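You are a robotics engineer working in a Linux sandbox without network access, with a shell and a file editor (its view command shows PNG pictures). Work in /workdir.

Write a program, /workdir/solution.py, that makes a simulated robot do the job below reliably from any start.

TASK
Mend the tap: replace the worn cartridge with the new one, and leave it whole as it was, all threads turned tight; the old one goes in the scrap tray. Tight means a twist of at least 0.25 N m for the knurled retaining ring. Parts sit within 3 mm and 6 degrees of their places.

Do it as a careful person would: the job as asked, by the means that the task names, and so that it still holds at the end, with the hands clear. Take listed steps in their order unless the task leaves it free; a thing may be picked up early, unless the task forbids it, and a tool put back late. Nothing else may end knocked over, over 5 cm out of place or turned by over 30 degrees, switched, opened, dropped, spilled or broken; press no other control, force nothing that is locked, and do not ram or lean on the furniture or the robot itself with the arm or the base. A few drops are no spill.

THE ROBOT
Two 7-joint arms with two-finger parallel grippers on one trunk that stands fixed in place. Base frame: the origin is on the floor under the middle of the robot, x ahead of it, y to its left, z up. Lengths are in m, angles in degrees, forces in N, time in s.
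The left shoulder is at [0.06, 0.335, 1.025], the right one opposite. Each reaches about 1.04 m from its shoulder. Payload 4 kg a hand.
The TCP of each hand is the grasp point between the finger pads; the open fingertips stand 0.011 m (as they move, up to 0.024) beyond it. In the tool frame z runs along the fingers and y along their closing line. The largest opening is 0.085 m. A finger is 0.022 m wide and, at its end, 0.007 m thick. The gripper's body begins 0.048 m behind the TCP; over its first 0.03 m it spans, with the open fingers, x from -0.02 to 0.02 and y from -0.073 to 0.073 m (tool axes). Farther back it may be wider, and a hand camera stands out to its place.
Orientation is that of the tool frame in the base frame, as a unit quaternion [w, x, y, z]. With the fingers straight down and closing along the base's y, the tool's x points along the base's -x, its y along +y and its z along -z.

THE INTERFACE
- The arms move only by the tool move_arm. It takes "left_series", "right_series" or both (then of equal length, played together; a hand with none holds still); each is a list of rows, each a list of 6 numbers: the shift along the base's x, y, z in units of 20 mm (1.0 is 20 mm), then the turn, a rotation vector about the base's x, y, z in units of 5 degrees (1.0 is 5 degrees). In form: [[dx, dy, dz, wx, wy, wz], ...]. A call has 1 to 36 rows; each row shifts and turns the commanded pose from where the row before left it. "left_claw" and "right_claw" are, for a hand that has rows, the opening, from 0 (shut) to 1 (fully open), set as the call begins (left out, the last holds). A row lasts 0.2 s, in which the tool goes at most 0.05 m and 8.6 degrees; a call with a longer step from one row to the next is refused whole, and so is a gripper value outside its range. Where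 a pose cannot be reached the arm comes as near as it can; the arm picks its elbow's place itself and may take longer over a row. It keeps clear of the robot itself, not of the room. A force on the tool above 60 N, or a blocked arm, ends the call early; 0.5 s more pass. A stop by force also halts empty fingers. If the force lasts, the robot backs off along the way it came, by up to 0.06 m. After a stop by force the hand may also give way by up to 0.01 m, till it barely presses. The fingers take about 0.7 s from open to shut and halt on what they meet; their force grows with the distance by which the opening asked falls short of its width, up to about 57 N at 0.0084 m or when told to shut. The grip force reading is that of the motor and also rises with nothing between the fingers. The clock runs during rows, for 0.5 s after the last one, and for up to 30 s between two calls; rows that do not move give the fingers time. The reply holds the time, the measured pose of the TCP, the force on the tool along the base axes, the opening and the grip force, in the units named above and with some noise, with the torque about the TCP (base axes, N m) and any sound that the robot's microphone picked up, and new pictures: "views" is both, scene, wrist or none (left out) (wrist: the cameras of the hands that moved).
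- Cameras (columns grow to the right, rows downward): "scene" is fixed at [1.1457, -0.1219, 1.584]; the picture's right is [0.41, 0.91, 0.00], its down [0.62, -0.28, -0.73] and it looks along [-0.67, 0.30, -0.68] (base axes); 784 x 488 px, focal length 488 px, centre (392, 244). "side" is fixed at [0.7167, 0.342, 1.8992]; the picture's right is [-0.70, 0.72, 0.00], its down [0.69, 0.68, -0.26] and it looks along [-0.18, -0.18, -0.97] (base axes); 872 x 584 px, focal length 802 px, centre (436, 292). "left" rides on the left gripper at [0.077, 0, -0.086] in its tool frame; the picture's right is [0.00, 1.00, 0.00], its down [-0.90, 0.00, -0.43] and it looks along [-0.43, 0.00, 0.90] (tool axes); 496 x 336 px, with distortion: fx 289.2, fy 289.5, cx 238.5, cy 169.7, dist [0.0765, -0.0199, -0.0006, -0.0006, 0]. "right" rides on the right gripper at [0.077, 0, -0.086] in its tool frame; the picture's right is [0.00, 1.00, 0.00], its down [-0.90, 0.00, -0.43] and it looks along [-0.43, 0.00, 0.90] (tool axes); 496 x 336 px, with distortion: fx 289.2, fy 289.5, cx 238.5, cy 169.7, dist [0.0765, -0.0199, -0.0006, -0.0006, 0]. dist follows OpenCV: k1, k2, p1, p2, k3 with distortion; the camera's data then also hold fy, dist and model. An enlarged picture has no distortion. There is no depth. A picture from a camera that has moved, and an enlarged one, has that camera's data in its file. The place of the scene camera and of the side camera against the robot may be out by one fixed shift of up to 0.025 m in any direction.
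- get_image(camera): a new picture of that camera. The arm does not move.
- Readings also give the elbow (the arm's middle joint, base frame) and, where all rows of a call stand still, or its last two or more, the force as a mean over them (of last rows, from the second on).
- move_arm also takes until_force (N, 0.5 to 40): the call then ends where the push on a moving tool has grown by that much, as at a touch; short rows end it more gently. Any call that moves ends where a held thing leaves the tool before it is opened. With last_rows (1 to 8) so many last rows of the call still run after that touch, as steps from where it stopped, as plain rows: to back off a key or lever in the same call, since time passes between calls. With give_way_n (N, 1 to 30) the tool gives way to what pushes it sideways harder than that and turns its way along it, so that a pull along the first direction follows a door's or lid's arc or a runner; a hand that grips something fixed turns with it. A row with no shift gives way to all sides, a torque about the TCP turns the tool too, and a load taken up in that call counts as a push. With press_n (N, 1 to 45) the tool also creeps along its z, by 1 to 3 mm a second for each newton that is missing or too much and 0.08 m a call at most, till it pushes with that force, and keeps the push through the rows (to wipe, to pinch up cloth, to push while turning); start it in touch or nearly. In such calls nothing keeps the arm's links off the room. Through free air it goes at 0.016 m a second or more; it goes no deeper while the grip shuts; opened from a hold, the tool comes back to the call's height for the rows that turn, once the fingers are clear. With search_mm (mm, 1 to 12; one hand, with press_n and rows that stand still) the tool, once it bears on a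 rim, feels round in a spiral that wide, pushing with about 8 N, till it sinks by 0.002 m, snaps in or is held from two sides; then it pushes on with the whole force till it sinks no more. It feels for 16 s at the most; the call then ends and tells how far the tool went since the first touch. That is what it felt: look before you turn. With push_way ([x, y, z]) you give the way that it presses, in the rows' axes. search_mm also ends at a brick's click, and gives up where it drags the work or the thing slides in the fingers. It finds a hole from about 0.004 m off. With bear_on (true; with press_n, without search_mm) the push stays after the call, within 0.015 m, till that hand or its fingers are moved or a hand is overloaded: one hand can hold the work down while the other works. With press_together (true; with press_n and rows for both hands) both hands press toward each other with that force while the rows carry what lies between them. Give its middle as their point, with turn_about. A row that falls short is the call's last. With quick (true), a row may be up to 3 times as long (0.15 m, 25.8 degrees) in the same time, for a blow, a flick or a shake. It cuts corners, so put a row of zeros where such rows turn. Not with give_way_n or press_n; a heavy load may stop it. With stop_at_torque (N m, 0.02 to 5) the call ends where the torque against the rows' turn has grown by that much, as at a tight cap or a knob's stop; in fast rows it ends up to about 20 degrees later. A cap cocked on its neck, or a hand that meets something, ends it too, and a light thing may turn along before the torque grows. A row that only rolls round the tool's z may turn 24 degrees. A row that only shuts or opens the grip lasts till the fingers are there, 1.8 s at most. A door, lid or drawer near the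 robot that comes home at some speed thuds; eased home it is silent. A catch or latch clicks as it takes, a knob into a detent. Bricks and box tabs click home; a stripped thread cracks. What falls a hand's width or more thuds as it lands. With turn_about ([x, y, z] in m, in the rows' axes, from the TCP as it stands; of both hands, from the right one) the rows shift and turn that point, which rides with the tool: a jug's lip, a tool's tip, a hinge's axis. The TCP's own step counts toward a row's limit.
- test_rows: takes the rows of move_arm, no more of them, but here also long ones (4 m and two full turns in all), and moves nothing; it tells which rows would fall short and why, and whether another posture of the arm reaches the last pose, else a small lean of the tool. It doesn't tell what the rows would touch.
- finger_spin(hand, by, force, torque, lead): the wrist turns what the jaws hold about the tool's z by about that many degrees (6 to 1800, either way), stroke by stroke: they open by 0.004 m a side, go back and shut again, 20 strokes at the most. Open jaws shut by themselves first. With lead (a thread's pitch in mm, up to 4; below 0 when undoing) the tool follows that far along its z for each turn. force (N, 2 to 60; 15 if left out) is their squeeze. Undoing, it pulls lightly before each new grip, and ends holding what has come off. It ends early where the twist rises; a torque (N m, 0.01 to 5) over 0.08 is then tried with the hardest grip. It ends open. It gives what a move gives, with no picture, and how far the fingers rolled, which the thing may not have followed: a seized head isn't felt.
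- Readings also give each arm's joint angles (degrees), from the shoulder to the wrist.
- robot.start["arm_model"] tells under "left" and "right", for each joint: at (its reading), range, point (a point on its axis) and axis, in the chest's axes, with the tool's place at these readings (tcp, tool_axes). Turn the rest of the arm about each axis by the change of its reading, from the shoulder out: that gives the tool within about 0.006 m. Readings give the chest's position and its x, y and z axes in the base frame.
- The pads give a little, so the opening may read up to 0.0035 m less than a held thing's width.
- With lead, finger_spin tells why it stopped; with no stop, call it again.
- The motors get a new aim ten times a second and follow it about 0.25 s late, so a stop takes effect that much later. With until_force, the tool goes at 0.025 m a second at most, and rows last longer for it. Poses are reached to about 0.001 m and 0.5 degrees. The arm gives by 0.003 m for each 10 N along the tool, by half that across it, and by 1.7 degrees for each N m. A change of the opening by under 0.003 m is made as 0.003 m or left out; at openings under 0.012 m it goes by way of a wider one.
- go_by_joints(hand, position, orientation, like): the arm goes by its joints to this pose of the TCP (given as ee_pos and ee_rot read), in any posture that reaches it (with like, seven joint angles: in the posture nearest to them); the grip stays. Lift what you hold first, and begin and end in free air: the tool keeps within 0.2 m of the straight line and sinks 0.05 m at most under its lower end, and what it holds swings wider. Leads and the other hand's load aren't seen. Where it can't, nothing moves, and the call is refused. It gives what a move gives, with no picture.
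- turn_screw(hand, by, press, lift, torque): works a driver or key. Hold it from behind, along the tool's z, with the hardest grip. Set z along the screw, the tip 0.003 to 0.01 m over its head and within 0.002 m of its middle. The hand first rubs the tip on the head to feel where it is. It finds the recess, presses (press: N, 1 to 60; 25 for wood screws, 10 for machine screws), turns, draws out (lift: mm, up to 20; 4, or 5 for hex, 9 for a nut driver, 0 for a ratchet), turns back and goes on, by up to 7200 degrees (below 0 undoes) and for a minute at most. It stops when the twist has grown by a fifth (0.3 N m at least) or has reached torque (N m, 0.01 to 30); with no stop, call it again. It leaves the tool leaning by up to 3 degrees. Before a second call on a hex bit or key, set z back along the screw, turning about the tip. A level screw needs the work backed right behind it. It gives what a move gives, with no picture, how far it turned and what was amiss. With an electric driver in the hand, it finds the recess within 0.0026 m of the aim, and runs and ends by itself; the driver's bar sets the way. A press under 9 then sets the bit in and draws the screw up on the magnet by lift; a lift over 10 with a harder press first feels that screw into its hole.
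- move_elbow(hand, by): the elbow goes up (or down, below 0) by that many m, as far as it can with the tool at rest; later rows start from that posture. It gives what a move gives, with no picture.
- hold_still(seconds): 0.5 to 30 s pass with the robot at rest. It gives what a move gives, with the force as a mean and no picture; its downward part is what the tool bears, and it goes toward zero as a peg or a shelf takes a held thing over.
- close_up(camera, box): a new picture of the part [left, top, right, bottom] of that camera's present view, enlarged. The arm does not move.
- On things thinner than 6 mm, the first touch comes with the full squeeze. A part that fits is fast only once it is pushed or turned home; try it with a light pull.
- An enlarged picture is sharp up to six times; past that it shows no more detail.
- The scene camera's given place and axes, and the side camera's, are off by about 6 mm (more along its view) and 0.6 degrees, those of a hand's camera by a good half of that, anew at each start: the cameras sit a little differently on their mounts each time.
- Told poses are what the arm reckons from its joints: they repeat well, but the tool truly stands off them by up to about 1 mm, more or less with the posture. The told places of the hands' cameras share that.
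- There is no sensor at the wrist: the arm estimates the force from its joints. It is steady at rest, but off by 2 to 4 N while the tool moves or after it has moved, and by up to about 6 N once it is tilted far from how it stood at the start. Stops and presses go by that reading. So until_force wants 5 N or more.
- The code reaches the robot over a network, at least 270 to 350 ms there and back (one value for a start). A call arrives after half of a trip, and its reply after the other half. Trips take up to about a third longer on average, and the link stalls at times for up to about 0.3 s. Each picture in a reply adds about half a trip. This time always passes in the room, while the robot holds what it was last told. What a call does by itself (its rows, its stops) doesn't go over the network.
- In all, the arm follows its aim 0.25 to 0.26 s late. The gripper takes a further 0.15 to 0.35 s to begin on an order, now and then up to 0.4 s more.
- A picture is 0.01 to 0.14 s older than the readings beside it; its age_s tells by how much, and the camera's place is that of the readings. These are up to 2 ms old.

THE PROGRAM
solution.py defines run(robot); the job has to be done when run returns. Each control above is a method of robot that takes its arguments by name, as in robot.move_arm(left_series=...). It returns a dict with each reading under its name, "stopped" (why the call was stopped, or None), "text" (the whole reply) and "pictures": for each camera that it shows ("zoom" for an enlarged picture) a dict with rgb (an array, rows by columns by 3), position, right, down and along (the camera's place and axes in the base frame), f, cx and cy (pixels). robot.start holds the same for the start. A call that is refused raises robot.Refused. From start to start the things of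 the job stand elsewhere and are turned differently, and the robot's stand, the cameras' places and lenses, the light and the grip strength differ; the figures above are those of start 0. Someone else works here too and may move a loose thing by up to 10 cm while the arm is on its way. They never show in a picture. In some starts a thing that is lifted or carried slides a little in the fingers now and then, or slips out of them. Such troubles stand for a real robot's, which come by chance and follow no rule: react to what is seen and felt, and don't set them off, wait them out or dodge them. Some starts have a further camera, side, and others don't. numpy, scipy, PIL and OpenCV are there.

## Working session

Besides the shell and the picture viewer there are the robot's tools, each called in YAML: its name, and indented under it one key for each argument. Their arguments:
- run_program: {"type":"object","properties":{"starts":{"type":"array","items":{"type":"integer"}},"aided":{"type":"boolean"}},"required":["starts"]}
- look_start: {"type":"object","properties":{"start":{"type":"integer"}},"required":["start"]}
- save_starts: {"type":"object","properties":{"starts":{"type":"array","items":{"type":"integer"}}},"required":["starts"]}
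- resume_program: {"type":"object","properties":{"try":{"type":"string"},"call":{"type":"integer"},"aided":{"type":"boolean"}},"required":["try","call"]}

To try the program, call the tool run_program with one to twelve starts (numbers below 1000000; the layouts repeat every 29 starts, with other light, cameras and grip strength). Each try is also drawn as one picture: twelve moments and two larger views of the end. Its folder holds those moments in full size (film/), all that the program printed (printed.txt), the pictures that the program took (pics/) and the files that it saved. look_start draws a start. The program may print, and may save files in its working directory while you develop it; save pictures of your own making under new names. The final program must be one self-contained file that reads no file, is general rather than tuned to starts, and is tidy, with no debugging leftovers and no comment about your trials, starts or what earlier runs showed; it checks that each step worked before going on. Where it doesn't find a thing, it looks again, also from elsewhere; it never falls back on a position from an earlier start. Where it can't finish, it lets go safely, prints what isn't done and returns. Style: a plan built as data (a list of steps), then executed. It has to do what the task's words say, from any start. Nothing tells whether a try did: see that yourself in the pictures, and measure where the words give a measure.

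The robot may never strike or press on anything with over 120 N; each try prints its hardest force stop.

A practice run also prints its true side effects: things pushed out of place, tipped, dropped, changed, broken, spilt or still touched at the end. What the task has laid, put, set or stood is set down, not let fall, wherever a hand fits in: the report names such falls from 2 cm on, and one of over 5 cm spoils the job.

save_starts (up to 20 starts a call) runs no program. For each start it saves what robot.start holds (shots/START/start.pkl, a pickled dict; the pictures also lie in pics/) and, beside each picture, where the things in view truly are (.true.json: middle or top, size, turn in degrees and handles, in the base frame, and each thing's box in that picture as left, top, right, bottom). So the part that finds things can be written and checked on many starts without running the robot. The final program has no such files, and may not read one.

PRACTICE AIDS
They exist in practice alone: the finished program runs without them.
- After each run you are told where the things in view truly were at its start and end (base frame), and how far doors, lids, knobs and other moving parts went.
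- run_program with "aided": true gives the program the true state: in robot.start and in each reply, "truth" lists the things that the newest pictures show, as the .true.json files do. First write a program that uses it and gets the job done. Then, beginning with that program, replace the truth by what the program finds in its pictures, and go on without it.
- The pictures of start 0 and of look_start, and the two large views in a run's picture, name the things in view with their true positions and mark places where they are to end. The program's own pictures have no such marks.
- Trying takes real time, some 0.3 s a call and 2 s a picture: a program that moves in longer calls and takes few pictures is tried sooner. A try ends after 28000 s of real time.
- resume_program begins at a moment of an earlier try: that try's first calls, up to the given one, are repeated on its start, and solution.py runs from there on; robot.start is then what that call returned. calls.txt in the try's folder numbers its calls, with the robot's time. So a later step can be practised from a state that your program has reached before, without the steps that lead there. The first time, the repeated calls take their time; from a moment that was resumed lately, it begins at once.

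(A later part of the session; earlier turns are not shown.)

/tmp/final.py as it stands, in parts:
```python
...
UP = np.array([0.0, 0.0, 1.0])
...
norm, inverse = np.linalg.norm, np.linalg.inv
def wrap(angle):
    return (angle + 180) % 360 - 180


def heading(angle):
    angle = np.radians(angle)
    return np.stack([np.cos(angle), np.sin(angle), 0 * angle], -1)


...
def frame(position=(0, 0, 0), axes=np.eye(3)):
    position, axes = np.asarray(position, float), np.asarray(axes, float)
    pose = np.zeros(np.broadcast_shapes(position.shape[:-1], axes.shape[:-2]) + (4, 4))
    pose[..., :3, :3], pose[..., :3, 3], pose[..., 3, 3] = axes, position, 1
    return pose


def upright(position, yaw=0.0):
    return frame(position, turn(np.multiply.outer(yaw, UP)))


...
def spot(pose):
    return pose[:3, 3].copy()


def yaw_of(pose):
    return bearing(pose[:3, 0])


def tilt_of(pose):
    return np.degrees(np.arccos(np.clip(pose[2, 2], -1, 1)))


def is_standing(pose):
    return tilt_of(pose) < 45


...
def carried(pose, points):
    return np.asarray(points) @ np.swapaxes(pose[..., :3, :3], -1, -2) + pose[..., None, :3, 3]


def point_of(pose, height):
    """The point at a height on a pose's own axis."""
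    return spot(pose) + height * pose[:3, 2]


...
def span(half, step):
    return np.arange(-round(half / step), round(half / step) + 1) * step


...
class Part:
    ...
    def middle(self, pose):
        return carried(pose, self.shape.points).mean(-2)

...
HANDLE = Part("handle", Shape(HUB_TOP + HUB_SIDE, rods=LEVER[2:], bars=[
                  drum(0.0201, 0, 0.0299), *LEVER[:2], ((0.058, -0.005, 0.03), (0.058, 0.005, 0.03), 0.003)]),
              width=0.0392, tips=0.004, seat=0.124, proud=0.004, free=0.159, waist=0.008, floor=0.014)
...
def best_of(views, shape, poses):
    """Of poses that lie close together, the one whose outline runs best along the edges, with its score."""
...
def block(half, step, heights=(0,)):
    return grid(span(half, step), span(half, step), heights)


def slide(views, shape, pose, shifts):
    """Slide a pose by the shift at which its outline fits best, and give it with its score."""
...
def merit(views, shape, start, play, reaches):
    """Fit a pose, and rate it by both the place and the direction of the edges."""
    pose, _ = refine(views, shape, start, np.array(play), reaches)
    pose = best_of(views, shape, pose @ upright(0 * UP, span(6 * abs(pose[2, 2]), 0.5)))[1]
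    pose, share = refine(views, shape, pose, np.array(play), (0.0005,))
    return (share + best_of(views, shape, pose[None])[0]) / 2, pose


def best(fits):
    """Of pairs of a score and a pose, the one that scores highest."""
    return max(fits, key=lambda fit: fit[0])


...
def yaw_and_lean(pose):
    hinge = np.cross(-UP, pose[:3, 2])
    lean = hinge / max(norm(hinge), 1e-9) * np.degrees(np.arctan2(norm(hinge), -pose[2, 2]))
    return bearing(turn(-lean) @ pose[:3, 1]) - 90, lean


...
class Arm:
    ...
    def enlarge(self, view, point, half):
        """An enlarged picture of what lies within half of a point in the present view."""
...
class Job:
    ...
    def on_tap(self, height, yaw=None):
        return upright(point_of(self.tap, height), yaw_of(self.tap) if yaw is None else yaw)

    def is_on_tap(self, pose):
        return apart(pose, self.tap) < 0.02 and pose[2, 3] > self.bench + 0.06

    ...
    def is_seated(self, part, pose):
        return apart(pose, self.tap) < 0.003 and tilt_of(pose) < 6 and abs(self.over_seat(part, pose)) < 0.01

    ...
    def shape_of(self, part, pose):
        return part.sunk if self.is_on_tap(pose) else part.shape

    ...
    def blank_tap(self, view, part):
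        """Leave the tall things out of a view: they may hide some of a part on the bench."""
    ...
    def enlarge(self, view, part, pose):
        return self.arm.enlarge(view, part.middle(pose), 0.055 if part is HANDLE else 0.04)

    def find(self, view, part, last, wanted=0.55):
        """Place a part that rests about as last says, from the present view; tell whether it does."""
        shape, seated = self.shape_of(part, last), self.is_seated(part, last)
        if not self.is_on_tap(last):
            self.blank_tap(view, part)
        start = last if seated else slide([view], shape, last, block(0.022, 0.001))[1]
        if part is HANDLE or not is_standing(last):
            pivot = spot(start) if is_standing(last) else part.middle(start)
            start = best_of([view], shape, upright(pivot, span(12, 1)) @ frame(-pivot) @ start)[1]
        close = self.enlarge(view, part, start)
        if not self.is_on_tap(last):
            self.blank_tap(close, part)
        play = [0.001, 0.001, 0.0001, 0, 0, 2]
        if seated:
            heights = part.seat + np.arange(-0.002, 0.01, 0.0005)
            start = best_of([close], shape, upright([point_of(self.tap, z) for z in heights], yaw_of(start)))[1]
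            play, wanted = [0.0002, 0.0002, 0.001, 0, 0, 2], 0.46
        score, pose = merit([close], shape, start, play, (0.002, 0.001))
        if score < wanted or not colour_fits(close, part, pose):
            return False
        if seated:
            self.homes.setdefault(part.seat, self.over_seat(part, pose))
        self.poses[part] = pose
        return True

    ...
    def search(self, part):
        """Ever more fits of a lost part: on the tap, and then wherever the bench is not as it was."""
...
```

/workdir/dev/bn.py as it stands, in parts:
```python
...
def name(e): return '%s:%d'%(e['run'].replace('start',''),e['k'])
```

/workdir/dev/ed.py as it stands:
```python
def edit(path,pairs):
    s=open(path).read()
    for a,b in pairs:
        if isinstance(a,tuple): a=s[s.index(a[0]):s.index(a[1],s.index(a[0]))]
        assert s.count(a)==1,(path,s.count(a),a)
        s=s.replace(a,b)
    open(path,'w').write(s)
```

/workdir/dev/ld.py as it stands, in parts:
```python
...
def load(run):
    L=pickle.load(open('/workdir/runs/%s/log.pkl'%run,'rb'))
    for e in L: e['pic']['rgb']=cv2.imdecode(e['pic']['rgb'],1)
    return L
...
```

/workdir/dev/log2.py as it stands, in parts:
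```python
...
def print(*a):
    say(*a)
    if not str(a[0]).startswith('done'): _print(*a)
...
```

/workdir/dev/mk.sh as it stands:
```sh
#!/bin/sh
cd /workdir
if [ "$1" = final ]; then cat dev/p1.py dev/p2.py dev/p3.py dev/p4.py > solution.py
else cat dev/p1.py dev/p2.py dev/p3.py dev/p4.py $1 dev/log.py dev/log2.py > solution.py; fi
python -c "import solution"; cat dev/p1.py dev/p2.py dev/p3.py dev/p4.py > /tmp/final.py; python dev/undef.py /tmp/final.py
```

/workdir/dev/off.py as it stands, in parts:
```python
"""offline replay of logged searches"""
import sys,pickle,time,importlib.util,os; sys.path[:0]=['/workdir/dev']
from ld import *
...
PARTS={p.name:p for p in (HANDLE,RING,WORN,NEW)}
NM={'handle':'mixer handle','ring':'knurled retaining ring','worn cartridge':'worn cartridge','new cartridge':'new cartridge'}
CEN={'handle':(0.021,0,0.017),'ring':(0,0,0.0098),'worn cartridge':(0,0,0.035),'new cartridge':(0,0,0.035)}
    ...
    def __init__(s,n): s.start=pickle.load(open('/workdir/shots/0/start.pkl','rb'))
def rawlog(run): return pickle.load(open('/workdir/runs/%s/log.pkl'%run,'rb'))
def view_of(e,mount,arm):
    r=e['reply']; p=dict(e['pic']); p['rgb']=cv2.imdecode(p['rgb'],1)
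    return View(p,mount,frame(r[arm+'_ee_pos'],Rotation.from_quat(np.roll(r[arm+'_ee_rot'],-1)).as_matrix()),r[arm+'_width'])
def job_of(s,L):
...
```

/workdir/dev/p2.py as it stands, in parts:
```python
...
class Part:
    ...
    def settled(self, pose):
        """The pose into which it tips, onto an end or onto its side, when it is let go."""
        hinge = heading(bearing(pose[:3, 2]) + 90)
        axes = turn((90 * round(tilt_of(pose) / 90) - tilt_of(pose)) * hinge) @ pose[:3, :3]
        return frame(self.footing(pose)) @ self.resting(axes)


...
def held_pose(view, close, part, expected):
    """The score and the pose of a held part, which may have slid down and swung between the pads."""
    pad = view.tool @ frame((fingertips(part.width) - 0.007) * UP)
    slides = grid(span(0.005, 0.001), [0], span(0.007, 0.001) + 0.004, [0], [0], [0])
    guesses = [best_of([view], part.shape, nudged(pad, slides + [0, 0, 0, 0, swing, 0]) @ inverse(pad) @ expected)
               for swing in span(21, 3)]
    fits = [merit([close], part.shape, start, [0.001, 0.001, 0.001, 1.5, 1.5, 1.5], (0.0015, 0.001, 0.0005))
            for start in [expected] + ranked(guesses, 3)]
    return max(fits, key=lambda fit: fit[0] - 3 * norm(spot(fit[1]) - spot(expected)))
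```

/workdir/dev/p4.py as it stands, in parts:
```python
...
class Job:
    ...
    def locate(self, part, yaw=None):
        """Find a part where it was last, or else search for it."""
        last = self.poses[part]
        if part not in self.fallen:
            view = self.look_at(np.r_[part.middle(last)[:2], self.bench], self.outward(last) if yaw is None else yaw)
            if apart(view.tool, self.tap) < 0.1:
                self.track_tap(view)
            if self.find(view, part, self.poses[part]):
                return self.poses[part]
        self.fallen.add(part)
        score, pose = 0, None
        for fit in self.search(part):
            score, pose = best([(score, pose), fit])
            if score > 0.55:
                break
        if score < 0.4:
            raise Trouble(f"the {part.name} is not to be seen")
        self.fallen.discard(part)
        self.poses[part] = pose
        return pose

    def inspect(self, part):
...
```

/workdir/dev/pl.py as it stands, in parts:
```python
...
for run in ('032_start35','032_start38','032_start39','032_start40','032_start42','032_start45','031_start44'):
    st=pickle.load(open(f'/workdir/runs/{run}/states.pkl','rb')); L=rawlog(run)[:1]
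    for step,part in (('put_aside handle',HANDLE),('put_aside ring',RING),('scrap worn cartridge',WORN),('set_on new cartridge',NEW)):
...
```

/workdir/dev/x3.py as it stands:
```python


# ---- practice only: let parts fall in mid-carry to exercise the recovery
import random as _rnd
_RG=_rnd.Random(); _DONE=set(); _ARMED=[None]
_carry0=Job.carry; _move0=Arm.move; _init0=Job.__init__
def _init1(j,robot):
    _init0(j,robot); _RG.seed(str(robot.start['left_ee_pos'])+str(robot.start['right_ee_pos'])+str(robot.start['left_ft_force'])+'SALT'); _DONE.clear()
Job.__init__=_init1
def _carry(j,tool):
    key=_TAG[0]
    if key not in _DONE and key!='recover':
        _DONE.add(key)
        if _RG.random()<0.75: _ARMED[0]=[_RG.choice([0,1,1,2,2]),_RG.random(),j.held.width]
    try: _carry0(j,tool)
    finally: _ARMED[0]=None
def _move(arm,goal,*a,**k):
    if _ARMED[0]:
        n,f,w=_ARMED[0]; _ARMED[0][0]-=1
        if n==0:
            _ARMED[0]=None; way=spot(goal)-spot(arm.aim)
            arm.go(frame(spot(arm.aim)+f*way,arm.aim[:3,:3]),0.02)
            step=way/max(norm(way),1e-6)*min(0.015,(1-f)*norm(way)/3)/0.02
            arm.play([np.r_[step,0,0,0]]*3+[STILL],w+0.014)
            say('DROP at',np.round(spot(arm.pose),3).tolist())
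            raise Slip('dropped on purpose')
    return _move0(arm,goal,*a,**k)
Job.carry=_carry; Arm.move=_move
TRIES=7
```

View /tmp/v/m.png

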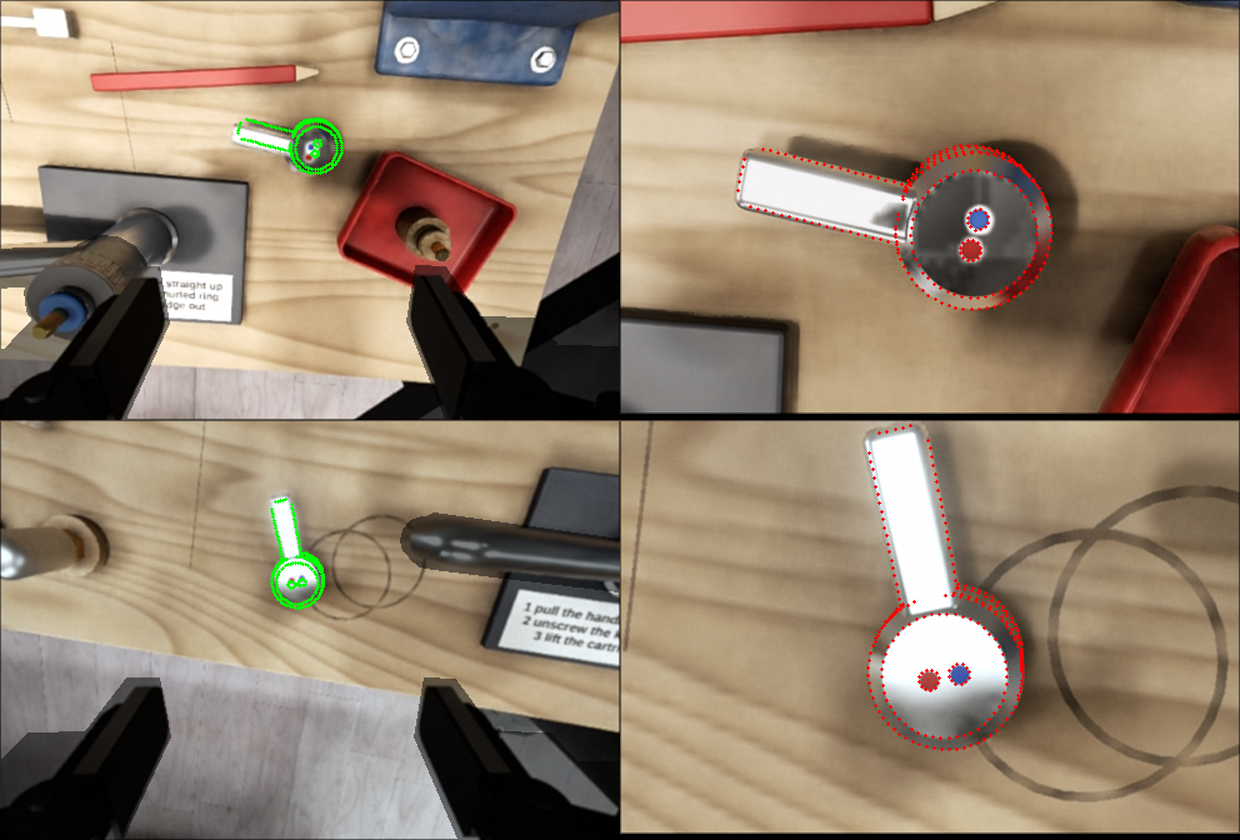

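```bash
cd /workdir/dev; python - <<'E'
from ed import edit
edit('p4.py',[
(("        shape, seated = self.shape_of(part, last), self.is_seated(part, last)\n","        if score < wanted or not colour_fits"),
"""        def sift(view, pose, half):
            if not self.is_on_tap(last):
                self.blank_tap(view, part)
            pivot = spot(pose) if is_standing(pose) else part.middle(pose)
            turned = upright(pivot, span(9 if part is HANDLE or not is_standing(pose) else 0, 3)) @ frame(-pivot) @ pose
            return best([slide([view], shape, pose, block(half, 0.001)) for pose in turned])[1]

        shape, seated = self.shape_of(part, last), self.is_seated(part, last)
        if seated:
            close, play, wanted = self.enlarge(view, part, last), [0.0002, 0.0002, 0.001, 0, 0, 2], 0.46
            heights = [point_of(self.tap, part.seat + height) for height in np.arange(-0.002, 0.01, 0.0005)]
            starts = [best([best_of([close], shape, upright(heights, yaw))
                            for yaw in yaw_of(last) + span(12 if part is HANDLE else 0, 1)])[1]]
        else:
            rough = sift(view, last, 0.022)
            close, play = self.enlarge(view, part, rough), [0.001, 0.001, 0.0001, 0, 0, 2]
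            starts = [last, sift(close, rough, 0.01)]
        score, pose = best([merit([close], shape, start, play, (0.002, 0.001)) for start in starts])
"""),
])
E
cat > /workdir/dev/fb.py <<'E'
"""offline: replay every logged find, from the found pose and from disturbed ones"""
import sys,re,ast; sys.path[:0]=['/workdir/dev']
from off import *
import collections
rg=np.random.default_rng(0); R=collections.defaultdict(list)
for run in sys.argv[1:]:
    L=rawlog(run); ST=pickle.load(open(f'/workdir/runs/{run}/states.pkl','rb')); s=None; pic=None; tap=None
    for line in open(f'/workdir/runs/{run}/trace.txt'):
        m=re.search(r'STEP .* after call (\d+)',line)
        if m and int(m[1]) in ST: s=ST[int(m[1])]; j=job_of(s,L)
        m=re.search(r'\[pic (\d+)\]',line)
        if m: pic=int(m[1])
        m=re.match(r'# tap True (\[.*\]) (\S+)',line)
        if m and s: j.tap=frame(np.array(ast.literal_eval(m[1]))-spot(j.on_tap(0.11)))@j.tap
        m=re.match(r'# (find|pin ) (handle|ring|worn cartridge|new cartridge) \[([\d.]+)\] (None|\[)',line)
        if not m or s is None or not s['poses']: continue
        part=PARTS[m[2]]; t=L[pic]['truth'].get(NM[part.name])
        if not t or t['tilt']>3 or (m[4]=='None' and float(m[3])<0.2): continue
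        true=upright(t['centre'],t['yaw']+180)@frame(-np.array(CEN[part.name]))
        on=j.is_on_tap(true)
        if on: true=j.on_tap(part.seat,yaw_of(true))
        else: true[2,3]=j.bench+(true[2,3]-0.85)
        for k,(d,a) in enumerate([(0,0),(0.012,6)]):
            v=view_of(L[pic-1],j.arm.mount,s['arm']); c=view_of(L[pic],j.arm.mount,s['arm']); j.arm.enlarge=lambda *a:c
            last=frame((0 if on else d)*heading(rg.uniform(0,360)))@true@upright(0*UP,rg.choice([-a,a]))
            S=[]; m0=F.merit
            F.merit=lambda *a:(S.append(m0(*a)),S[-1])[1]
            t0=time.time(); ok=j.find(v,part,last,0.42 if m[1]=='pin ' else 0.55); F.merit=m0; sc,p=best(S)
            e=(carried(p,[CEN[part.name]])[0]-t['centre'])*1000; ye=wrap(yaw_of(p)-t['yaw']-180) if part is HANDLE else 0
            R[(part.name[:4],m[1],'tap' if on else 'bench',k)].append((sc,norm(e[:2]),abs(ye),time.time()-t0))
            if not ok or norm(e[:2])>3 or abs(ye)>2.5: print(run,pic,m[1],part.name,k,'on' if on else '',ok,'%.2f was %s'%(sc,m[3]),e.round(1),round(ye,1),flush=True)
for k,v in sorted(R.items()):
    v=np.array(v); print(k,len(v),'score min %.2f med %.2f'%(v[:,0].min(),np.median(v[:,0])),'err max %.1f yaw rms %.1f max %.1f t %.1f'%(v[:,1].max(),np.sqrt((v[:,2]**2).mean()),v[:,2].max(),v[:,3].max()))
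E
cd ..; sed -i 's#os.system(.cd /workdir; cat dev/p1.py dev/p2.py dev/p3.py dev/p4.py > /tmp/final.py.)#os.makedirs("/tmp/f%d"%os.getpid()); os.system("cd /workdir; cat dev/p1.py dev/p2.py dev/p3.py dev/p4.py > /tmp/f%d/final.py"%os.getpid())#; s#sys.path.insert(0,./tmp.)#sys.path.insert(0,"/tmp/f%d"%os.getpid())#' dev/off.py; head -5 dev/off.py
export OMP_NUM_THREADS=1; timeout 560 python dev/fb.py 033_start58 033_start59 033_start60 033_start61 033_start62 033_start63 > /tmp/fb1.txt 2>&1 & timeout 560 python dev/fb.py 032_start35 032_start38 032_start39 032_start40 032_start42 032_start45 > /tmp/fb2.txt 2>&1; wait; cat /tmp/fb1.txt /tmp/fb2.txt
```

```text
"""offline replay of logged searches"""
import sys,pickle,time,importlib.util,os; sys.path[:0]=['/workdir/dev']
from ld import *
os.makedirs("/tmp/f%d"%os.getpid()); os.system("cd /workdir; cat dev/p1.py dev/p2.py dev/p3.py dev/p4.py > /tmp/f%d/final.py"%os.getpid())
sys.path.insert(0,"/tmp/f%d"%os.getpid()); import final as F; from final import *
('hand', 'find', 'bench', 0) 12 score min 0.64 med 0.74 err max 2.2 yaw rms 1.1 max 1.7 t 0.2
('hand', 'find', 'bench', 1) 12 score min 0.63 med 0.74 err max 2.2 yaw rms 1.1 max 1.6 t 0.2
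('hand', 'find', 'tap', 0) 24 score min 0.63 med 0.76 err max 2.5 yaw rms 1.0 max 1.9 t 0.1
('hand', 'find', 'tap', 1) 24 score min 0.63 med 0.76 err max 2.5 yaw rms 1.0 max 1.9 t 0.1
('hand', 'pin ', 'bench', 0) 6 score min 0.69 med 0.72 err max 2.0 yaw rms 0.9 max 1.3 t 0.2
('hand', 'pin ', 'bench', 1) 6 score min 0.69 med 0.72 err max 2.0 yaw rms 0.9 max 1.3 t 0.2
('hand', 'pin ', 'tap', 0) 6 score min 0.67 med 0.80 err max 2.2 yaw rms 0.7 max 0.8 t 0.1
('hand', 'pin ', 'tap', 1) 6 score min 0.67 med 0.80 err max 2.2 yaw rms 0.7 max 0.8 t 0.1
('new ', 'find', 'bench', 0) 12 score min 0.76 med 0.84 err max 2.4 yaw rms 0.0 max 0.0 t 0.2
('new ', 'find', 'bench', 1) 12 score min 0.75 med 0.84 err max 2.4 yaw rms 0.0 max 0.0 t 0.2
('new ', 'find', 'tap', 0) 6 score min 0.78 med 0.84 err max 2.7 yaw rms 0.0 max 0.0 t 0.0
('new ', 'find', 'tap', 1) 6 score min 0.79 med 0.85 err max 2.7 yaw rms 0.0 max 0.0 t 0.0
('new ', 'pin ', 'bench', 0) 6 score min 0.81 med 0.85 err max 1.5 yaw rms 0.0 max 0.0 t 0.2
('new ', 'pin ', 'bench', 1) 6 score min 0.79 med 0.85 err max 1.5 yaw rms 0.0 max 0.0 t 0.2
('ring', 'find', 'bench', 0) 12 score min 0.74 med 0.81 err max 2.1 yaw rms 0.0 max 0.0 t 0.2
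('ring', 'find', 'bench', 1) 12 score min 0.67 med 0.80 err max 2.2 yaw rms 0.0 max 0.0 t 0.2
('ring', 'find', 'tap', 0) 30 score min 0.59 med 0.67 err max 2.6 yaw rms 0.0 max 0.0 t 0.0
('ring', 'find', 'tap', 1) 30 score min 0.58 med 0.67 err max 2.7 yaw rms 0.0 max 0.0 t 0.0
('ring', 'pin ', 'bench', 0) 6 score min 0.65 med 0.77 err max 2.0 yaw rms 0.0 max 0.0 t 0.2
('ring', 'pin ', 'bench', 1) 6 score min 0.65 med 0.77 err max 2.0 yaw rms 0.0 max 0.0 t 0.2
('ring', 'pin ', 'tap', 0) 6 score min 0.61 med 0.66 err max 2.0 yaw rms 0.0 max 0.0 t 0.0
('ring', 'pin ', 'tap', 1) 6 score min 0.61 med 0.68 err max 2.0 yaw rms 0.0 max 0.0 t 0.0
('worn', 'find', 'tap', 0) 6 score min 0.75 med 0.79 err max 1.8 yaw rms 0.0 max 0.0 t 0.0
('worn', 'find', 'tap', 1) 6 score min 0.76 med 0.79 err max 1.7 yaw rms 0.0 max 0.0 t 0.0
('worn', 'pin ', 'tap', 0) 6 score min 0.79 med 0.81 err max 1.6 yaw rms 0.0 max 0.0 t 0.0
('worn', 'pin ', 'tap', 1) 6 score min 0.79 med 0.82 err max 1.6 yaw rms 0.0 max 0.0 t 0.0
032_start40 59 find handle 1  True 0.67 was 0.75 [ 0.7  1.3 -1.4] 3.1
('hand', 'find', 'bench', 0) 10 score min 0.59 med 0.68 err max 1.5 yaw rms 1.1 max 2.3 t 0.2
('hand', 'find', 'bench', 1) 10 score min 0.59 med 0.68 err max 1.5 yaw rms 1.3 max 3.1 t 0.2
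('hand', 'find', 'tap', 0) 12 score min 0.69 med 0.74 err max 1.6 yaw rms 1.1 max 2.1 t 0.1
('hand', 'find', 'tap', 1) 12 score min 0.69 med 0.74 err max 1.6 yaw rms 1.1 max 2.1 t 0.1
('hand', 'pin ', 'bench', 0) 6 score min 0.66 med 0.69 err max 1.3 yaw rms 0.7 max 1.0 t 0.2
('hand', 'pin ', 'bench', 1) 6 score min 0.66 med 0.68 err max 1.3 yaw rms 0.7 max 1.0 t 0.2
('hand', 'pin ', 'tap', 0) 6 score min 0.79 med 0.80 err max 1.3 yaw rms 1.0 max 1.9 t 0.1
('hand', 'pin ', 'tap', 1) 6 score min 0.79 med 0.80 err max 1.3 yaw rms 1.0 max 1.9 t 0.1
('new ', 'find', 'bench', 0) 15 score min 0.82 med 0.85 err max 1.8 yaw rms 0.0 max 0.0 t 0.2
('new ', 'find', 'bench', 1) 15 score min 0.82 med 0.85 err max 1.7 yaw rms 0.0 max 0.0 t 0.2
('new ', 'find', 'tap', 0) 5 score min 0.79 med 0.84 err max 0.9 yaw rms 0.0 max 0.0 t 0.0
('new ', 'find', 'tap', 1) 5 score min 0.80 med 0.85 err max 0.9 yaw rms 0.0 max 0.0 t 0.0
('new ', 'pin ', 'bench', 0) 9 score min 0.83 med 0.83 err max 1.3 yaw rms 0.0 max 0.0 t 0.2
('new ', 'pin ', 'bench', 1) 9 score min 0.83 med 0.84 err max 1.3 yaw rms 0.0 max 0.0 t 0.2
('ring', 'find', 'bench', 0) 10 score min 0.67 med 0.79 err max 1.3 yaw rms 0.0 max 0.0 t 0.2
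('ring', 'find', 'bench', 1) 10 score min 0.69 med 0.78 err max 1.3 yaw rms 0.0 max 0.0 t 0.2
('ring', 'find', 'tap', 0) 21 score min 0.61 med 0.67 err max 1.6 yaw rms 0.0 max 0.0 t 0.0
('ring', 'find', 'tap', 1) 21 score min 0.61 med 0.67 err max 1.6 yaw rms 0.0 max 0.0 t 0.0
('ring', 'pin ', 'bench', 0) 9 score min 0.74 med 0.77 err max 1.2 yaw rms 0.0 max 0.0 t 0.2
('ring', 'pin ', 'bench', 1) 9 score min 0.74 med 0.75 err max 1.2 yaw rms 0.0 max 0.0 t 0.2
('ring', 'pin ', 'tap', 0) 6 score min 0.64 med 0.69 err max 1.5 yaw rms 0.0 max 0.0 t 0.0
('ring', 'pin ', 'tap', 1) 6 score min 0.64 med 0.67 err max 1.5 yaw rms 0.0 max 0.0 t 0.0
('worn', 'find', 'tap', 0) 5 score min 0.77 med 0.79 err max 1.2 yaw rms 0.0 max 0.0 t 0.0
('worn', 'find', 'tap', 1) 5 score min 0.77 med 0.80 err max 1.2 yaw rms 0.0 max 0.0 t 0.0
('worn', 'pin ', 'tap', 0) 5 score min 0.77 med 0.82 err max 1.1 yaw rms 0.0 max 0.0 t 0.0
('worn', 'pin ', 'tap', 1) 5 score min 0.77 med 0.82 err max 1.1 yaw rms 0.0 max 0.0 t 0.0
```

```bash
cd /workdir; cat > /tmp/f2.py <<'E'
import sys,re,glob; sys.path[:0]=['/workdir/dev']
from off import *
for d in sorted(glob.glob('/workdir/runs/0[23][0-9]_start*')):
    run=os.path.basename(d)
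    if int(run[:3])<27 or not os.path.exists(d+'/log.pkl'): continue
    L=rawlog(run); pic=None; out=[]
    for line in open(d+'/trace.txt'):
        m=re.search(r'\[pic (\d+)\]',line)
        if m: pic=int(m[1])
        if line.startswith('# held handle'):
            e=L[pic]; t=e['truth'].get('mixer handle'); arm=e['cam']
            if not t: continue
            v=view_of(e,np.zeros(6),arm); y,l=yaw_and_lean(v.tool)
            rel=wrap(t['yaw']-180-y); out.append('rel %.1f off %.1f lean %.0f | %s'%(rel,(rel%22.5)-11.25,norm(l),re.sub(r'\[[^]]*\] tilt','tilt',line[14:].strip(),1)))
    print(run,*out)
E
python /tmp/f2.py | cut -c1-200
```

```text
027_start2 rel -167.0 off 1.8 lean 0 | q 0.71 tilt 0.8 err [0.8, -1.0, 1.1] true tilt 0 yaw err -0.5 vs expected [-0.3, 1.6, -0.3]
027_start8 rel -167.9 off 0.8 lean 1 | q 0.79 tilt 0.8 err [0.2, -1.2, -1.5] true tilt 1 yaw err -0.8 vs expected [-0.7, -0.2, -1.1]
028_start0 rel -169.1 off -0.4 lean 0 | q 0.76 tilt 0.2 err [0.8, -0.7, -0.9] true tilt 0 yaw err -1.2 vs expected [-1.5, -0.1, 0.0]
028_start14 rel -167.8 off 1.0 lean 6 | q 0.75 tilt 0.3 err [1.0, -0.1, 2.0] true tilt 0 yaw err -0.6 vs expected [0.7, 0.1, -0.5]
028_start30 rel 168.1 off -0.6 lean 2 | q 0.81 tilt 2.0 err [-0.8, -0.2, -1.7] true tilt 1 yaw err 0.4 vs expected [0.5, -0.9, -0.6]
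028_start32 rel -168.0 off 0.8 lean 0 | q 0.81 tilt 0.2 err [-0.8, -0.6, -1.0] true tilt 0 yaw err 0.3 vs expected [-0.2, -0.6, -0.0]
028_start33 rel -168.4 off 0.4 lean 0 | q 0.73 tilt 0.1 err [-0.7, -1.1, -1.0] true tilt 0 yaw err -1.2 vs expected [-0.6, -0.3, -0.2]
028_start34 rel -168.6 off 0.2 lean 1 | q 0.80 tilt 0.3 err [-1.3, 0.8, -0.7] true tilt 0 yaw err 0.0 vs expected [1.0, -0.8, -0.9]
029_start35
029_start38
029_start39
029_start40
029_start42
029_start44
031_start38
031_start44
032_start35
032_start38
032_start39
032_start40 rel 10.9 off -0.4 lean 6 | q 0.68 tilt 0.4 err [0.8, 0.0, -0.7] true tilt 0 yaw err 0.4 vs expected [1.2, -0.5, -0.7]
032_start42 rel -168.6 off 0.1 lean 6 | q 0.74 tilt 0.4 err [-0.9, -0.4, 0.5] true tilt 0 yaw err 0.2 vs expected [-0.0, -0.8, -0.5]
032_start45
033_start58 rel 11.1 off -0.1 lean 3 | q 0.66 tilt 2.9 err [-1.0, 0.1, -0.1] true tilt 3 yaw err 2.9 vs expected [-2.4, 0.0, -0.8]
033_start59 rel -167.9 off 0.9 lean 0 | q 0.74 tilt 0.4 err [-1.1, 0.1, -1.2] true tilt 0 yaw err 0.6 vs expected [0.4, -0.7, -0.7]
033_start60 rel 147.2 off 0.9 lean 18 | q 0.74 tilt 0.2 err [0.2, 0.5, 0.4] true tilt 0 yaw err 0.3 vs expected [0.4, -0.4, -0.7]
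033_start61 rel -166.0 off 2.7 lean 6 | q 0.73 tilt 0.4 err [-1.1, -0.4, -1.5] true tilt 1 yaw err 0.8 vs expected [0.1, -0.0, 0.9]
033_start62 rel -167.8 off 1.0 lean 7 | q 0.61 tilt 0.6 err [-0.5, -2.5, -2.5] true tilt 1 yaw err -1.4 vs expected [-1.4, 1.0, -0.5]
033_start63 rel -169.8 off -1.1 lean 0 | q 0.73 tilt 0.2 err [0.5, -0.0, -0.8] true tilt 0 yaw err 1.1 vs expected [0.4, -0.0, -0.2]/tmp/f2.py:14: DeprecationWarning: 'count' is passed as positional argument
  rel=wrap(t['yaw']-180-y); out.append('rel %.1f off %.1f lean %.0f | %s'%(rel,(rel%22.5)-11.25,norm(l),re.sub(r'\[[^]]*\] tilt','tilt',line[14:].strip(),1)))
```

```bash
cd /workdir/dev; python - <<'E'
from ed import edit
edit('p2.py',[
("""    return max(fits, key=lambda fit: fit[0] - 3 * norm(spot(fit[1]) - spot(expected)))""",
"""    score, pose = max(fits, key=lambda fit: fit[0] - 3 * norm(spot(fit[1]) - spot(expected)))
    return score, pose @ upright(0 * UP, yaw_of(inverse(pose) @ expected) / 2)  # the pads tell its turn as well"""),
])
edit('p4.py',[
("""        self.fallen.discard(part)
        self.poses[part] = pose
        return pose
""","""        flat = part.settled(pose)
        if abs(tilt_of(flat) - tilt_of(pose)) < 5 and not self.is_on_tap(pose):
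            pose = flat
        self.fallen.discard(part)
        self.poses[part] = pose
        return pose
"""),
])
E
sed -i "s/+'SALT'/+'SALT2'/" x3.py; cd ..; sh dev/mk.sh dev/x3.py | tail -3
```

```text
unused globals ['run']
unused methods []
long lines []
```

run_program:
  starts: [64,65,66,67,68,69]
  aided: true

```text
start 64: the program ran to its end; ended at 1905 s after 863 calls; force stops 0; side effects: mixer tap ring was dropped, not set down; mixer tap lever was dropped, not set down; picture: runs/034_start64/film.png
truly, at the start (base frame, m): new cartridge middle [0.554, 0.126, 0.885], turned 150.0 degrees; knurled retaining ring middle [0.595, 0.27, 0.962], turned -90.0 degrees; mixer handle middle [0.595, 0.291, 0.991], turned -90.0 degrees; mixer tap scrap top [0.596, 0.015, 0.854], turned -82.0 degrees; scrap tray middle [0.596, 0.015, 0.864], turned -82.0 degrees; mixer tap middle [0.58, 0.321, 0.912], turned -90.0 degrees; vice jaw middle [0.82, -0.071, 0.931], slid to 0.03 (shut 0.0, open 0.06); water hammer damper middle [0.54, 0.705, 0.896], turned -90.0 degrees; vice handle middle [0.82, -0.154, 0.925], turned to 1800.0 degrees (shut 0.0, open 3600.0)
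truly, at the end (base frame, m): new cartridge middle [0.595, 0.27, 0.963], turned -113.0 degrees; knurled retaining ring middle [0.595, 0.27, 0.962], turned 27.0 degrees; mixer handle middle [0.595, 0.291, 0.991], turned -90.0 degrees; worn cartridge middle [0.599, 0.018, 0.89], turned -76.0 degrees; mixer tap scrap top [0.596, 0.015, 0.854], turned -82.0 degrees
truly, parts that move: vice jaw slides from 0 (shut) to 60 (open) mm: 30 at the start, 30 to 30 on the way, 30 at the end; vice handle turns from 0 (shut) to 3600 (open) degrees: 1800 at the start, 1800 to 1800 on the way, 1800 at the end; handles drawer slides from 0 (shut) to 359 (open) mm: 0 at the start, 0 to 0 on the way, 0 at the end; appliance tester switch turns from 0 (shut) to 24 (open) degrees: -0 at the start, -0 to -0 on the way, -0 at the end; appliance test button slides from 0 (shut) to 4 (open) mm: -0 at the start, -0 to -0 on the way, -0 at the end; heat gun switch turns from 0 (shut) to 24 (open) degrees: -0 at the start, -0 to -0 on the way, -0 at the end; abrasives drawer slides from 0 (shut) to 359 (open) mm: 0 at the start, 0 to 0 on the way, 0 at the end
pull the handle off: dropped on purpose
unscrew the ring: dropped on purpose
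put the worn cartridge in the scrap tray: dropped on purpose
put the new cartridge in: dropped on purpose
set the ring on: dropped on purpose
the ring holds a twist of 0.48 N m
set the handle on: dropped on purpose

start 65: the program ran to its end; ended at 1022 s after 457 calls; force stops 0; side effects: none; picture: runs/034_start65/film.png
truly, at the start (base frame, m): new cartridge middle [0.466, 0.052, 0.885], turned -52.0 degrees; knurled retaining ring middle [0.612, 0.124, 0.962], turned -135.0 degrees; mixer handle middle [0.626, 0.139, 0.991], turned -135.0 degrees; mixer tap scrap top [0.402, -0.032, 0.854], turned -141.0 degrees; scrap tray middle [0.402, -0.032, 0.864], turned -141.0 degrees; vice jaw middle [0.53, -0.277, 0.931], slid to 0.03 (shut 0.0, open 0.06); vice handle middle [0.471, -0.335, 0.925], turned to 1800.0 degrees (shut 0.0, open 3600.0); mixer tap middle [0.637, 0.171, 0.912], turned -135.0 degrees; flat pencil middle [0.673, -0.007, 0.853], turned -127.0 degrees
truly, at the end (base frame, m): new cartridge middle [0.61, 0.124, 0.963], turned -60.0 degrees; knurled retaining ring middle [0.61, 0.124, 0.962], turned 55.0 degrees; mixer handle middle [0.625, 0.139, 0.991], turned -136.0 degrees; worn cartridge middle [0.403, -0.033, 0.872], turned 43.0 degrees; mixer tap scrap top [0.402, -0.032, 0.854], turned -141.0 degrees; vice handle middle [0.471, -0.335, 0.925], turned to 1800.0 degrees (shut 0.0, open 3600.0); vice jaw middle [0.53, -0.277, 0.931], slid to 0.03 (shut 0.0, open 0.06)
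truly, parts that move: vice jaw slides from 0 (shut) to 60 (open) mm: 30 at the start, 30 to 30 on the way, 30 at the end; vice handle turns from 0 (shut) to 3600 (open) degrees: 1800 at the start, 1800 to 1800 on the way, 1800 at the end; handles drawer slides from 0 (shut) to 359 (open) mm: 0 at the start, 0 to 0 on the way, 0 at the end; appliance tester switch turns from 0 (shut) to 24 (open) degrees: -0 at the start, -0 to -0 on the way, -0 at the end; appliance test button slides from 0 (shut) to 4 (open) mm: -0 at the start, -0 to -0 on the way, -0 at the end; spares drawer slides from 0 (shut) to 133 (open) mm: 0 at the start, 0 to 0 on the way, 0 at the end; abrasives drawer slides from 0 (shut) to 359 (open) mm: 0 at the start, 0 to 0 on the way, 0 at the end
unscrew the ring: dropped on purpose
put the worn cartridge in the scrap tray: dropped on purpose
set the ring on: dropped on purpose
the ring holds a twist of 0.50 N m

start 66: the program ran to its end; ended at 1355 s after 545 calls; force stops 0; side effects: mixer tap new on the floor; picture: runs/034_start66/film.png
truly, at the start (base frame, m): new cartridge middle [0.479, 0.098, 0.885], turned -163.0 degrees; knurled retaining ring middle [0.545, 0.22, 0.962], turned -90.0 degrees; mixer handle middle [0.545, 0.241, 0.991], turned -90.0 degrees; mixer tap scrap top [0.577, -0.049, 0.854], turned -99.0 degrees; scrap tray middle [0.577, -0.049, 0.864], turned -99.0 degrees; mixer tap middle [0.53, 0.271, 0.912], turned -90.0 degrees; vice jaw middle [0.77, -0.121, 0.931], slid to 0.03 (shut 0.0, open 0.06); vice handle middle [0.77, -0.204, 0.925], turned to 1800.0 degrees (shut 0.0, open 3600.0); flat pencil middle [0.681, 0.171, 0.853], turned -82.0 degrees
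truly, at the end (base frame, m): new cartridge middle [0.418, 0.002, 0.018], turned -142.0 degrees; knurled retaining ring middle [0.526, 0.521, 0.86], turned 69.0 degrees; mixer handle middle [0.606, 0.488, 0.867], turned -138.0 degrees; worn cartridge middle [0.579, -0.047, 0.89], turned -113.0 degrees; mixer tap scrap top [0.577, -0.049, 0.854], turned -99.0 degrees; water hammer damper middle [0.49, 0.655, 0.896], turned -90.0 degrees
truly, parts that move: vice jaw slides from 0 (shut) to 60 (open) mm: 30 at the start, 30 to 30 on the way, 30 at the end; vice handle turns from 0 (shut) to 3600 (open) degrees: 1800 at the start, 1800 to 1800 on the way, 1800 at the end; handles drawer slides from 0 (shut) to 359 (open) mm: 0 at the start, 0 to 0 on the way, 0 at the end; appliance tester switch turns from 0 (shut) to 24 (open) degrees: -0 at the start, -0 to -0 on the way, -0 at the end; appliance test button slides from 0 (shut) to 4 (open) mm: -0 at the start, -0 to -0 on the way, -0 at the end; heat gun switch turns from 0 (shut) to 24 (open) degrees: -0 at the start, -0 to -0 on the way, -0 at the end; abrasives drawer slides from 0 (shut) to 359 (open) mm: 0 at the start, 0 to 0 on the way, 0 at the end; palm sander switch turns from 0 (shut) to 24 (open) degrees: 0 at the start, 0 to 0 on the way, 0 at the end
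unscrew the ring: dropped on purpose
put the new cartridge in: dropped on purpose
put the new cartridge in: the new cartridge is not to be seen
put the new cartridge in: the new cartridge is not to be seen
put the new cartridge in: the new cartridge is not to be seen
put the new cartridge in: the new cartridge is not to be seen
put the new cartridge in: the new cartridge is not to be seen
put the new cartridge in: the new cartridge is not to be seen
not done: put the new cartridge in; set the ring on; screw the ring down; tighten the ring; set the handle on; press the handle home; take the hands clear

start 67: the program ran to its end; ended at 1068 s after 472 calls; force stops 0; side effects: none; picture: runs/034_start67/film.png
truly, at the start (base frame, m): new cartridge middle [0.636, -0.357, 0.885], turned -103.0 degrees; knurled retaining ring middle [0.645, -0.23, 0.962], turned -90.0 degrees; mixer handle middle [0.645, -0.209, 0.991], turned -90.0 degrees; mixer tap scrap top [0.643, -0.497, 0.854], turned -83.0 degrees; water hammer damper middle [0.59, 0.205, 0.896], turned -90.0 degrees; damper holder middle [0.59, 0.205, 0.858], turned -90.0 degrees; mixer tap middle [0.63, -0.179, 0.912], turned -90.0 degrees; scrap tray middle [0.643, -0.497, 0.864], turned -83.0 degrees; green handwheel middle [0.585, 0.278, 0.861], turned -90.0 degrees; stop end middle [0.685, 0.23, 0.866], turned -90.0 degrees; spotlight with spliced lead middle [0.801, -0.081, 0.88], turned -86.0 degrees
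truly, at the end (base frame, m): new cartridge middle [0.644, -0.23, 0.963], turned -29.0 degrees; knurled retaining ring middle [0.644, -0.23, 0.962], turned -96.0 degrees; mixer handle middle [0.645, -0.209, 0.991], turned -91.0 degrees; worn cartridge middle [0.644, -0.493, 0.89], turned -115.0 degrees; mixer tap scrap top [0.643, -0.496, 0.854], turned -83.0 degrees
truly, parts that move: handles drawer slides from 0 (shut) to 359 (open) mm: 0 at the start, 0 to 0 on the way, 0 at the end; vice jaw slides from 0 (shut) to 60 (open) mm: 30 at the start, 30 to 30 on the way, 30 at the end; appliance tester switch turns from 0 (shut) to 24 (open) degrees: -0 at the start, -0 to -0 on the way, -0 at the end; vice handle turns from 0 (shut) to 3600 (open) degrees: 1800 at the start, 1800 to 1800 on the way, 1800 at the end; heat gun switch turns from 0 (shut) to 24 (open) degrees: -0 at the start, -0 to -0 on the way, -0 at the end; abrasives drawer slides from 0 (shut) to 359 (open) mm: 0 at the start, 0 to 0 on the way, 0 at the end; appliance test button slides from 0 (shut) to 4 (open) mm: -0 at the start, -0 to -0 on the way, -0 at the end
pull the handle off: dropped on purpose
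unscrew the ring: dropped on purpose
set the ring on: dropped on purpose
the ring holds a twist of 0.56 N m

start 68: the program ran to its end; ended at 1571 s after 717 calls; force stops 0; side effects: none; picture: runs/034_start68/film.png
truly, at the start (base frame, m): new cartridge middle [0.452, -0.307, 0.885], turned -41.0 degrees; knurled retaining ring middle [0.545, -0.18, 0.962], turned -90.0 degrees; mixer handle middle [0.545, -0.159, 0.991], turned -90.0 degrees; mixer tap scrap top [0.541, -0.434, 0.854], turned -77.0 degrees; mixer tap middle [0.53, -0.129, 0.912], turned -90.0 degrees; spotlight with spliced lead middle [0.701, -0.031, 0.88], turned -86.0 degrees; water hammer damper middle [0.49, 0.255, 0.896], turned -90.0 degrees; flat pencil middle [0.681, -0.229, 0.853], turned -82.0 degrees; damper holder middle [0.49, 0.255, 0.858], turned -90.0 degrees
truly, at the end (base frame, m): new cartridge middle [0.545, -0.181, 0.963], turned 7.0 degrees; knurled retaining ring middle [0.545, -0.18, 0.962], turned 110.0 degrees; mixer handle middle [0.546, -0.159, 0.991], turned -91.0 degrees; worn cartridge middle [0.524, -0.424, 0.89], turned -143.0 degrees; mixer tap scrap top [0.541, -0.432, 0.854], turned -77.0 degrees; yellow handwheel middle [0.485, 0.46, 0.861], turned -90.0 degrees
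truly, parts that move: handles drawer slides from 0 (shut) to 359 (open) mm: 0 at the start, 0 to 0 on the way, 0 at the end; vice jaw slides from 0 (shut) to 60 (open) mm: 30 at the start, 30 to 30 on the way, 30 at the end; appliance tester switch turns from 0 (shut) to 24 (open) degrees: -0 at the start, -0 to -0 on the way, -0 at the end; appliance test button slides from 0 (shut) to 4 (open) mm: -0 at the start, -0 to -0 on the way, -0 at the end; vice handle turns from 0 (shut) to 3600 (open) degrees: 1800 at the start, 1800 to 1800 on the way, 1800 at the end; wedges drawer slides from 0 (shut) to 133 (open) mm: 0 at the start, 0 to 0 on the way, 0 at the end; spares drawer slides from 0 (shut) to 133 (open) mm: 0 at the start, 0 to 0 on the way, 0 at the end; fuses drawer slides from 0 (shut) to 133 (open) mm: 0 at the start, 0 to 0 on the way, 0 at the end
pull the handle off: dropped on purpose
unscrew the ring: dropped on purpose
put the worn cartridge in the scrap tray: dropped on purpose
put the new cartridge in: dropped on purpose
set the ring on: dropped on purpose
the ring holds a twist of 0.45 N m
set the handle on: dropped on purpose

start 69: the program ran to its end; ended at 962 s after 434 calls; force stops 0; side effects: none; picture: runs/034_start69/film.png
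truly, at the start (base frame, m): new cartridge middle [0.584, 0.036, 0.885], turned -158.0 degrees; knurled retaining ring middle [0.595, 0.17, 0.962], turned -90.0 degrees; mixer handle middle [0.595, 0.191, 0.991], turned -90.0 degrees; mixer tap scrap top [0.588, -0.104, 0.854], turned -113.0 degrees; scrap tray middle [0.588, -0.104, 0.864], turned -113.0 degrees; mixer tap middle [0.58, 0.221, 0.912], turned -90.0 degrees
truly, at the end (base frame, m): new cartridge middle [0.595, 0.169, 0.963], turned 84.0 degrees; knurled retaining ring middle [0.595, 0.17, 0.962], turned -66.0 degrees; mixer handle middle [0.595, 0.191, 0.991], turned -89.0 degrees; worn cartridge middle [0.59, -0.101, 0.89], turned -38.0 degrees; mixer tap scrap top [0.588, -0.104, 0.854], turned -113.0 degrees; water hammer damper middle [0.54, 0.605, 0.896], turned -90.0 degrees
truly, parts that move: handles drawer slides from 0 (shut) to 359 (open) mm: 0 at the start, 0 to 0 on the way, 0 at the end; vice jaw slides from 0 (shut) to 60 (open) mm: 30 at the start, 30 to 30 on the way, 30 at the end; appliance tester switch turns from 0 (shut) to 24 (open) degrees: -0 at the start, -0 to -0 on the way, -0 at the end; appliance test button slides from 0 (shut) to 4 (open) mm: -0 at the start, -0 to -0 on the way, -0 at the end; vice handle turns from 0 (shut) to 3600 (open) degrees: 1800 at the start, 1800 to 1800 on the way, 1800 at the end; heat gun switch turns from 0 (shut) to 24 (open) degrees: -0 at the start, -0 to -0 on the way, -0 at the end; odds drawer slides from 0 (shut) to 133 (open) mm: 0 at the start, 0 to 0 on the way, 0 at the end; abrasives drawer slides from 0 (shut) to 359 (open) mm: 0 at the start, 0 to 0 on the way, 0 at the end
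put the worn cartridge in the scrap tray: dropped on purpose
put the new cartridge in: dropped on purpose
set the ring on: dropped on purpose
the ring holds a twist of 0.51 N m
```

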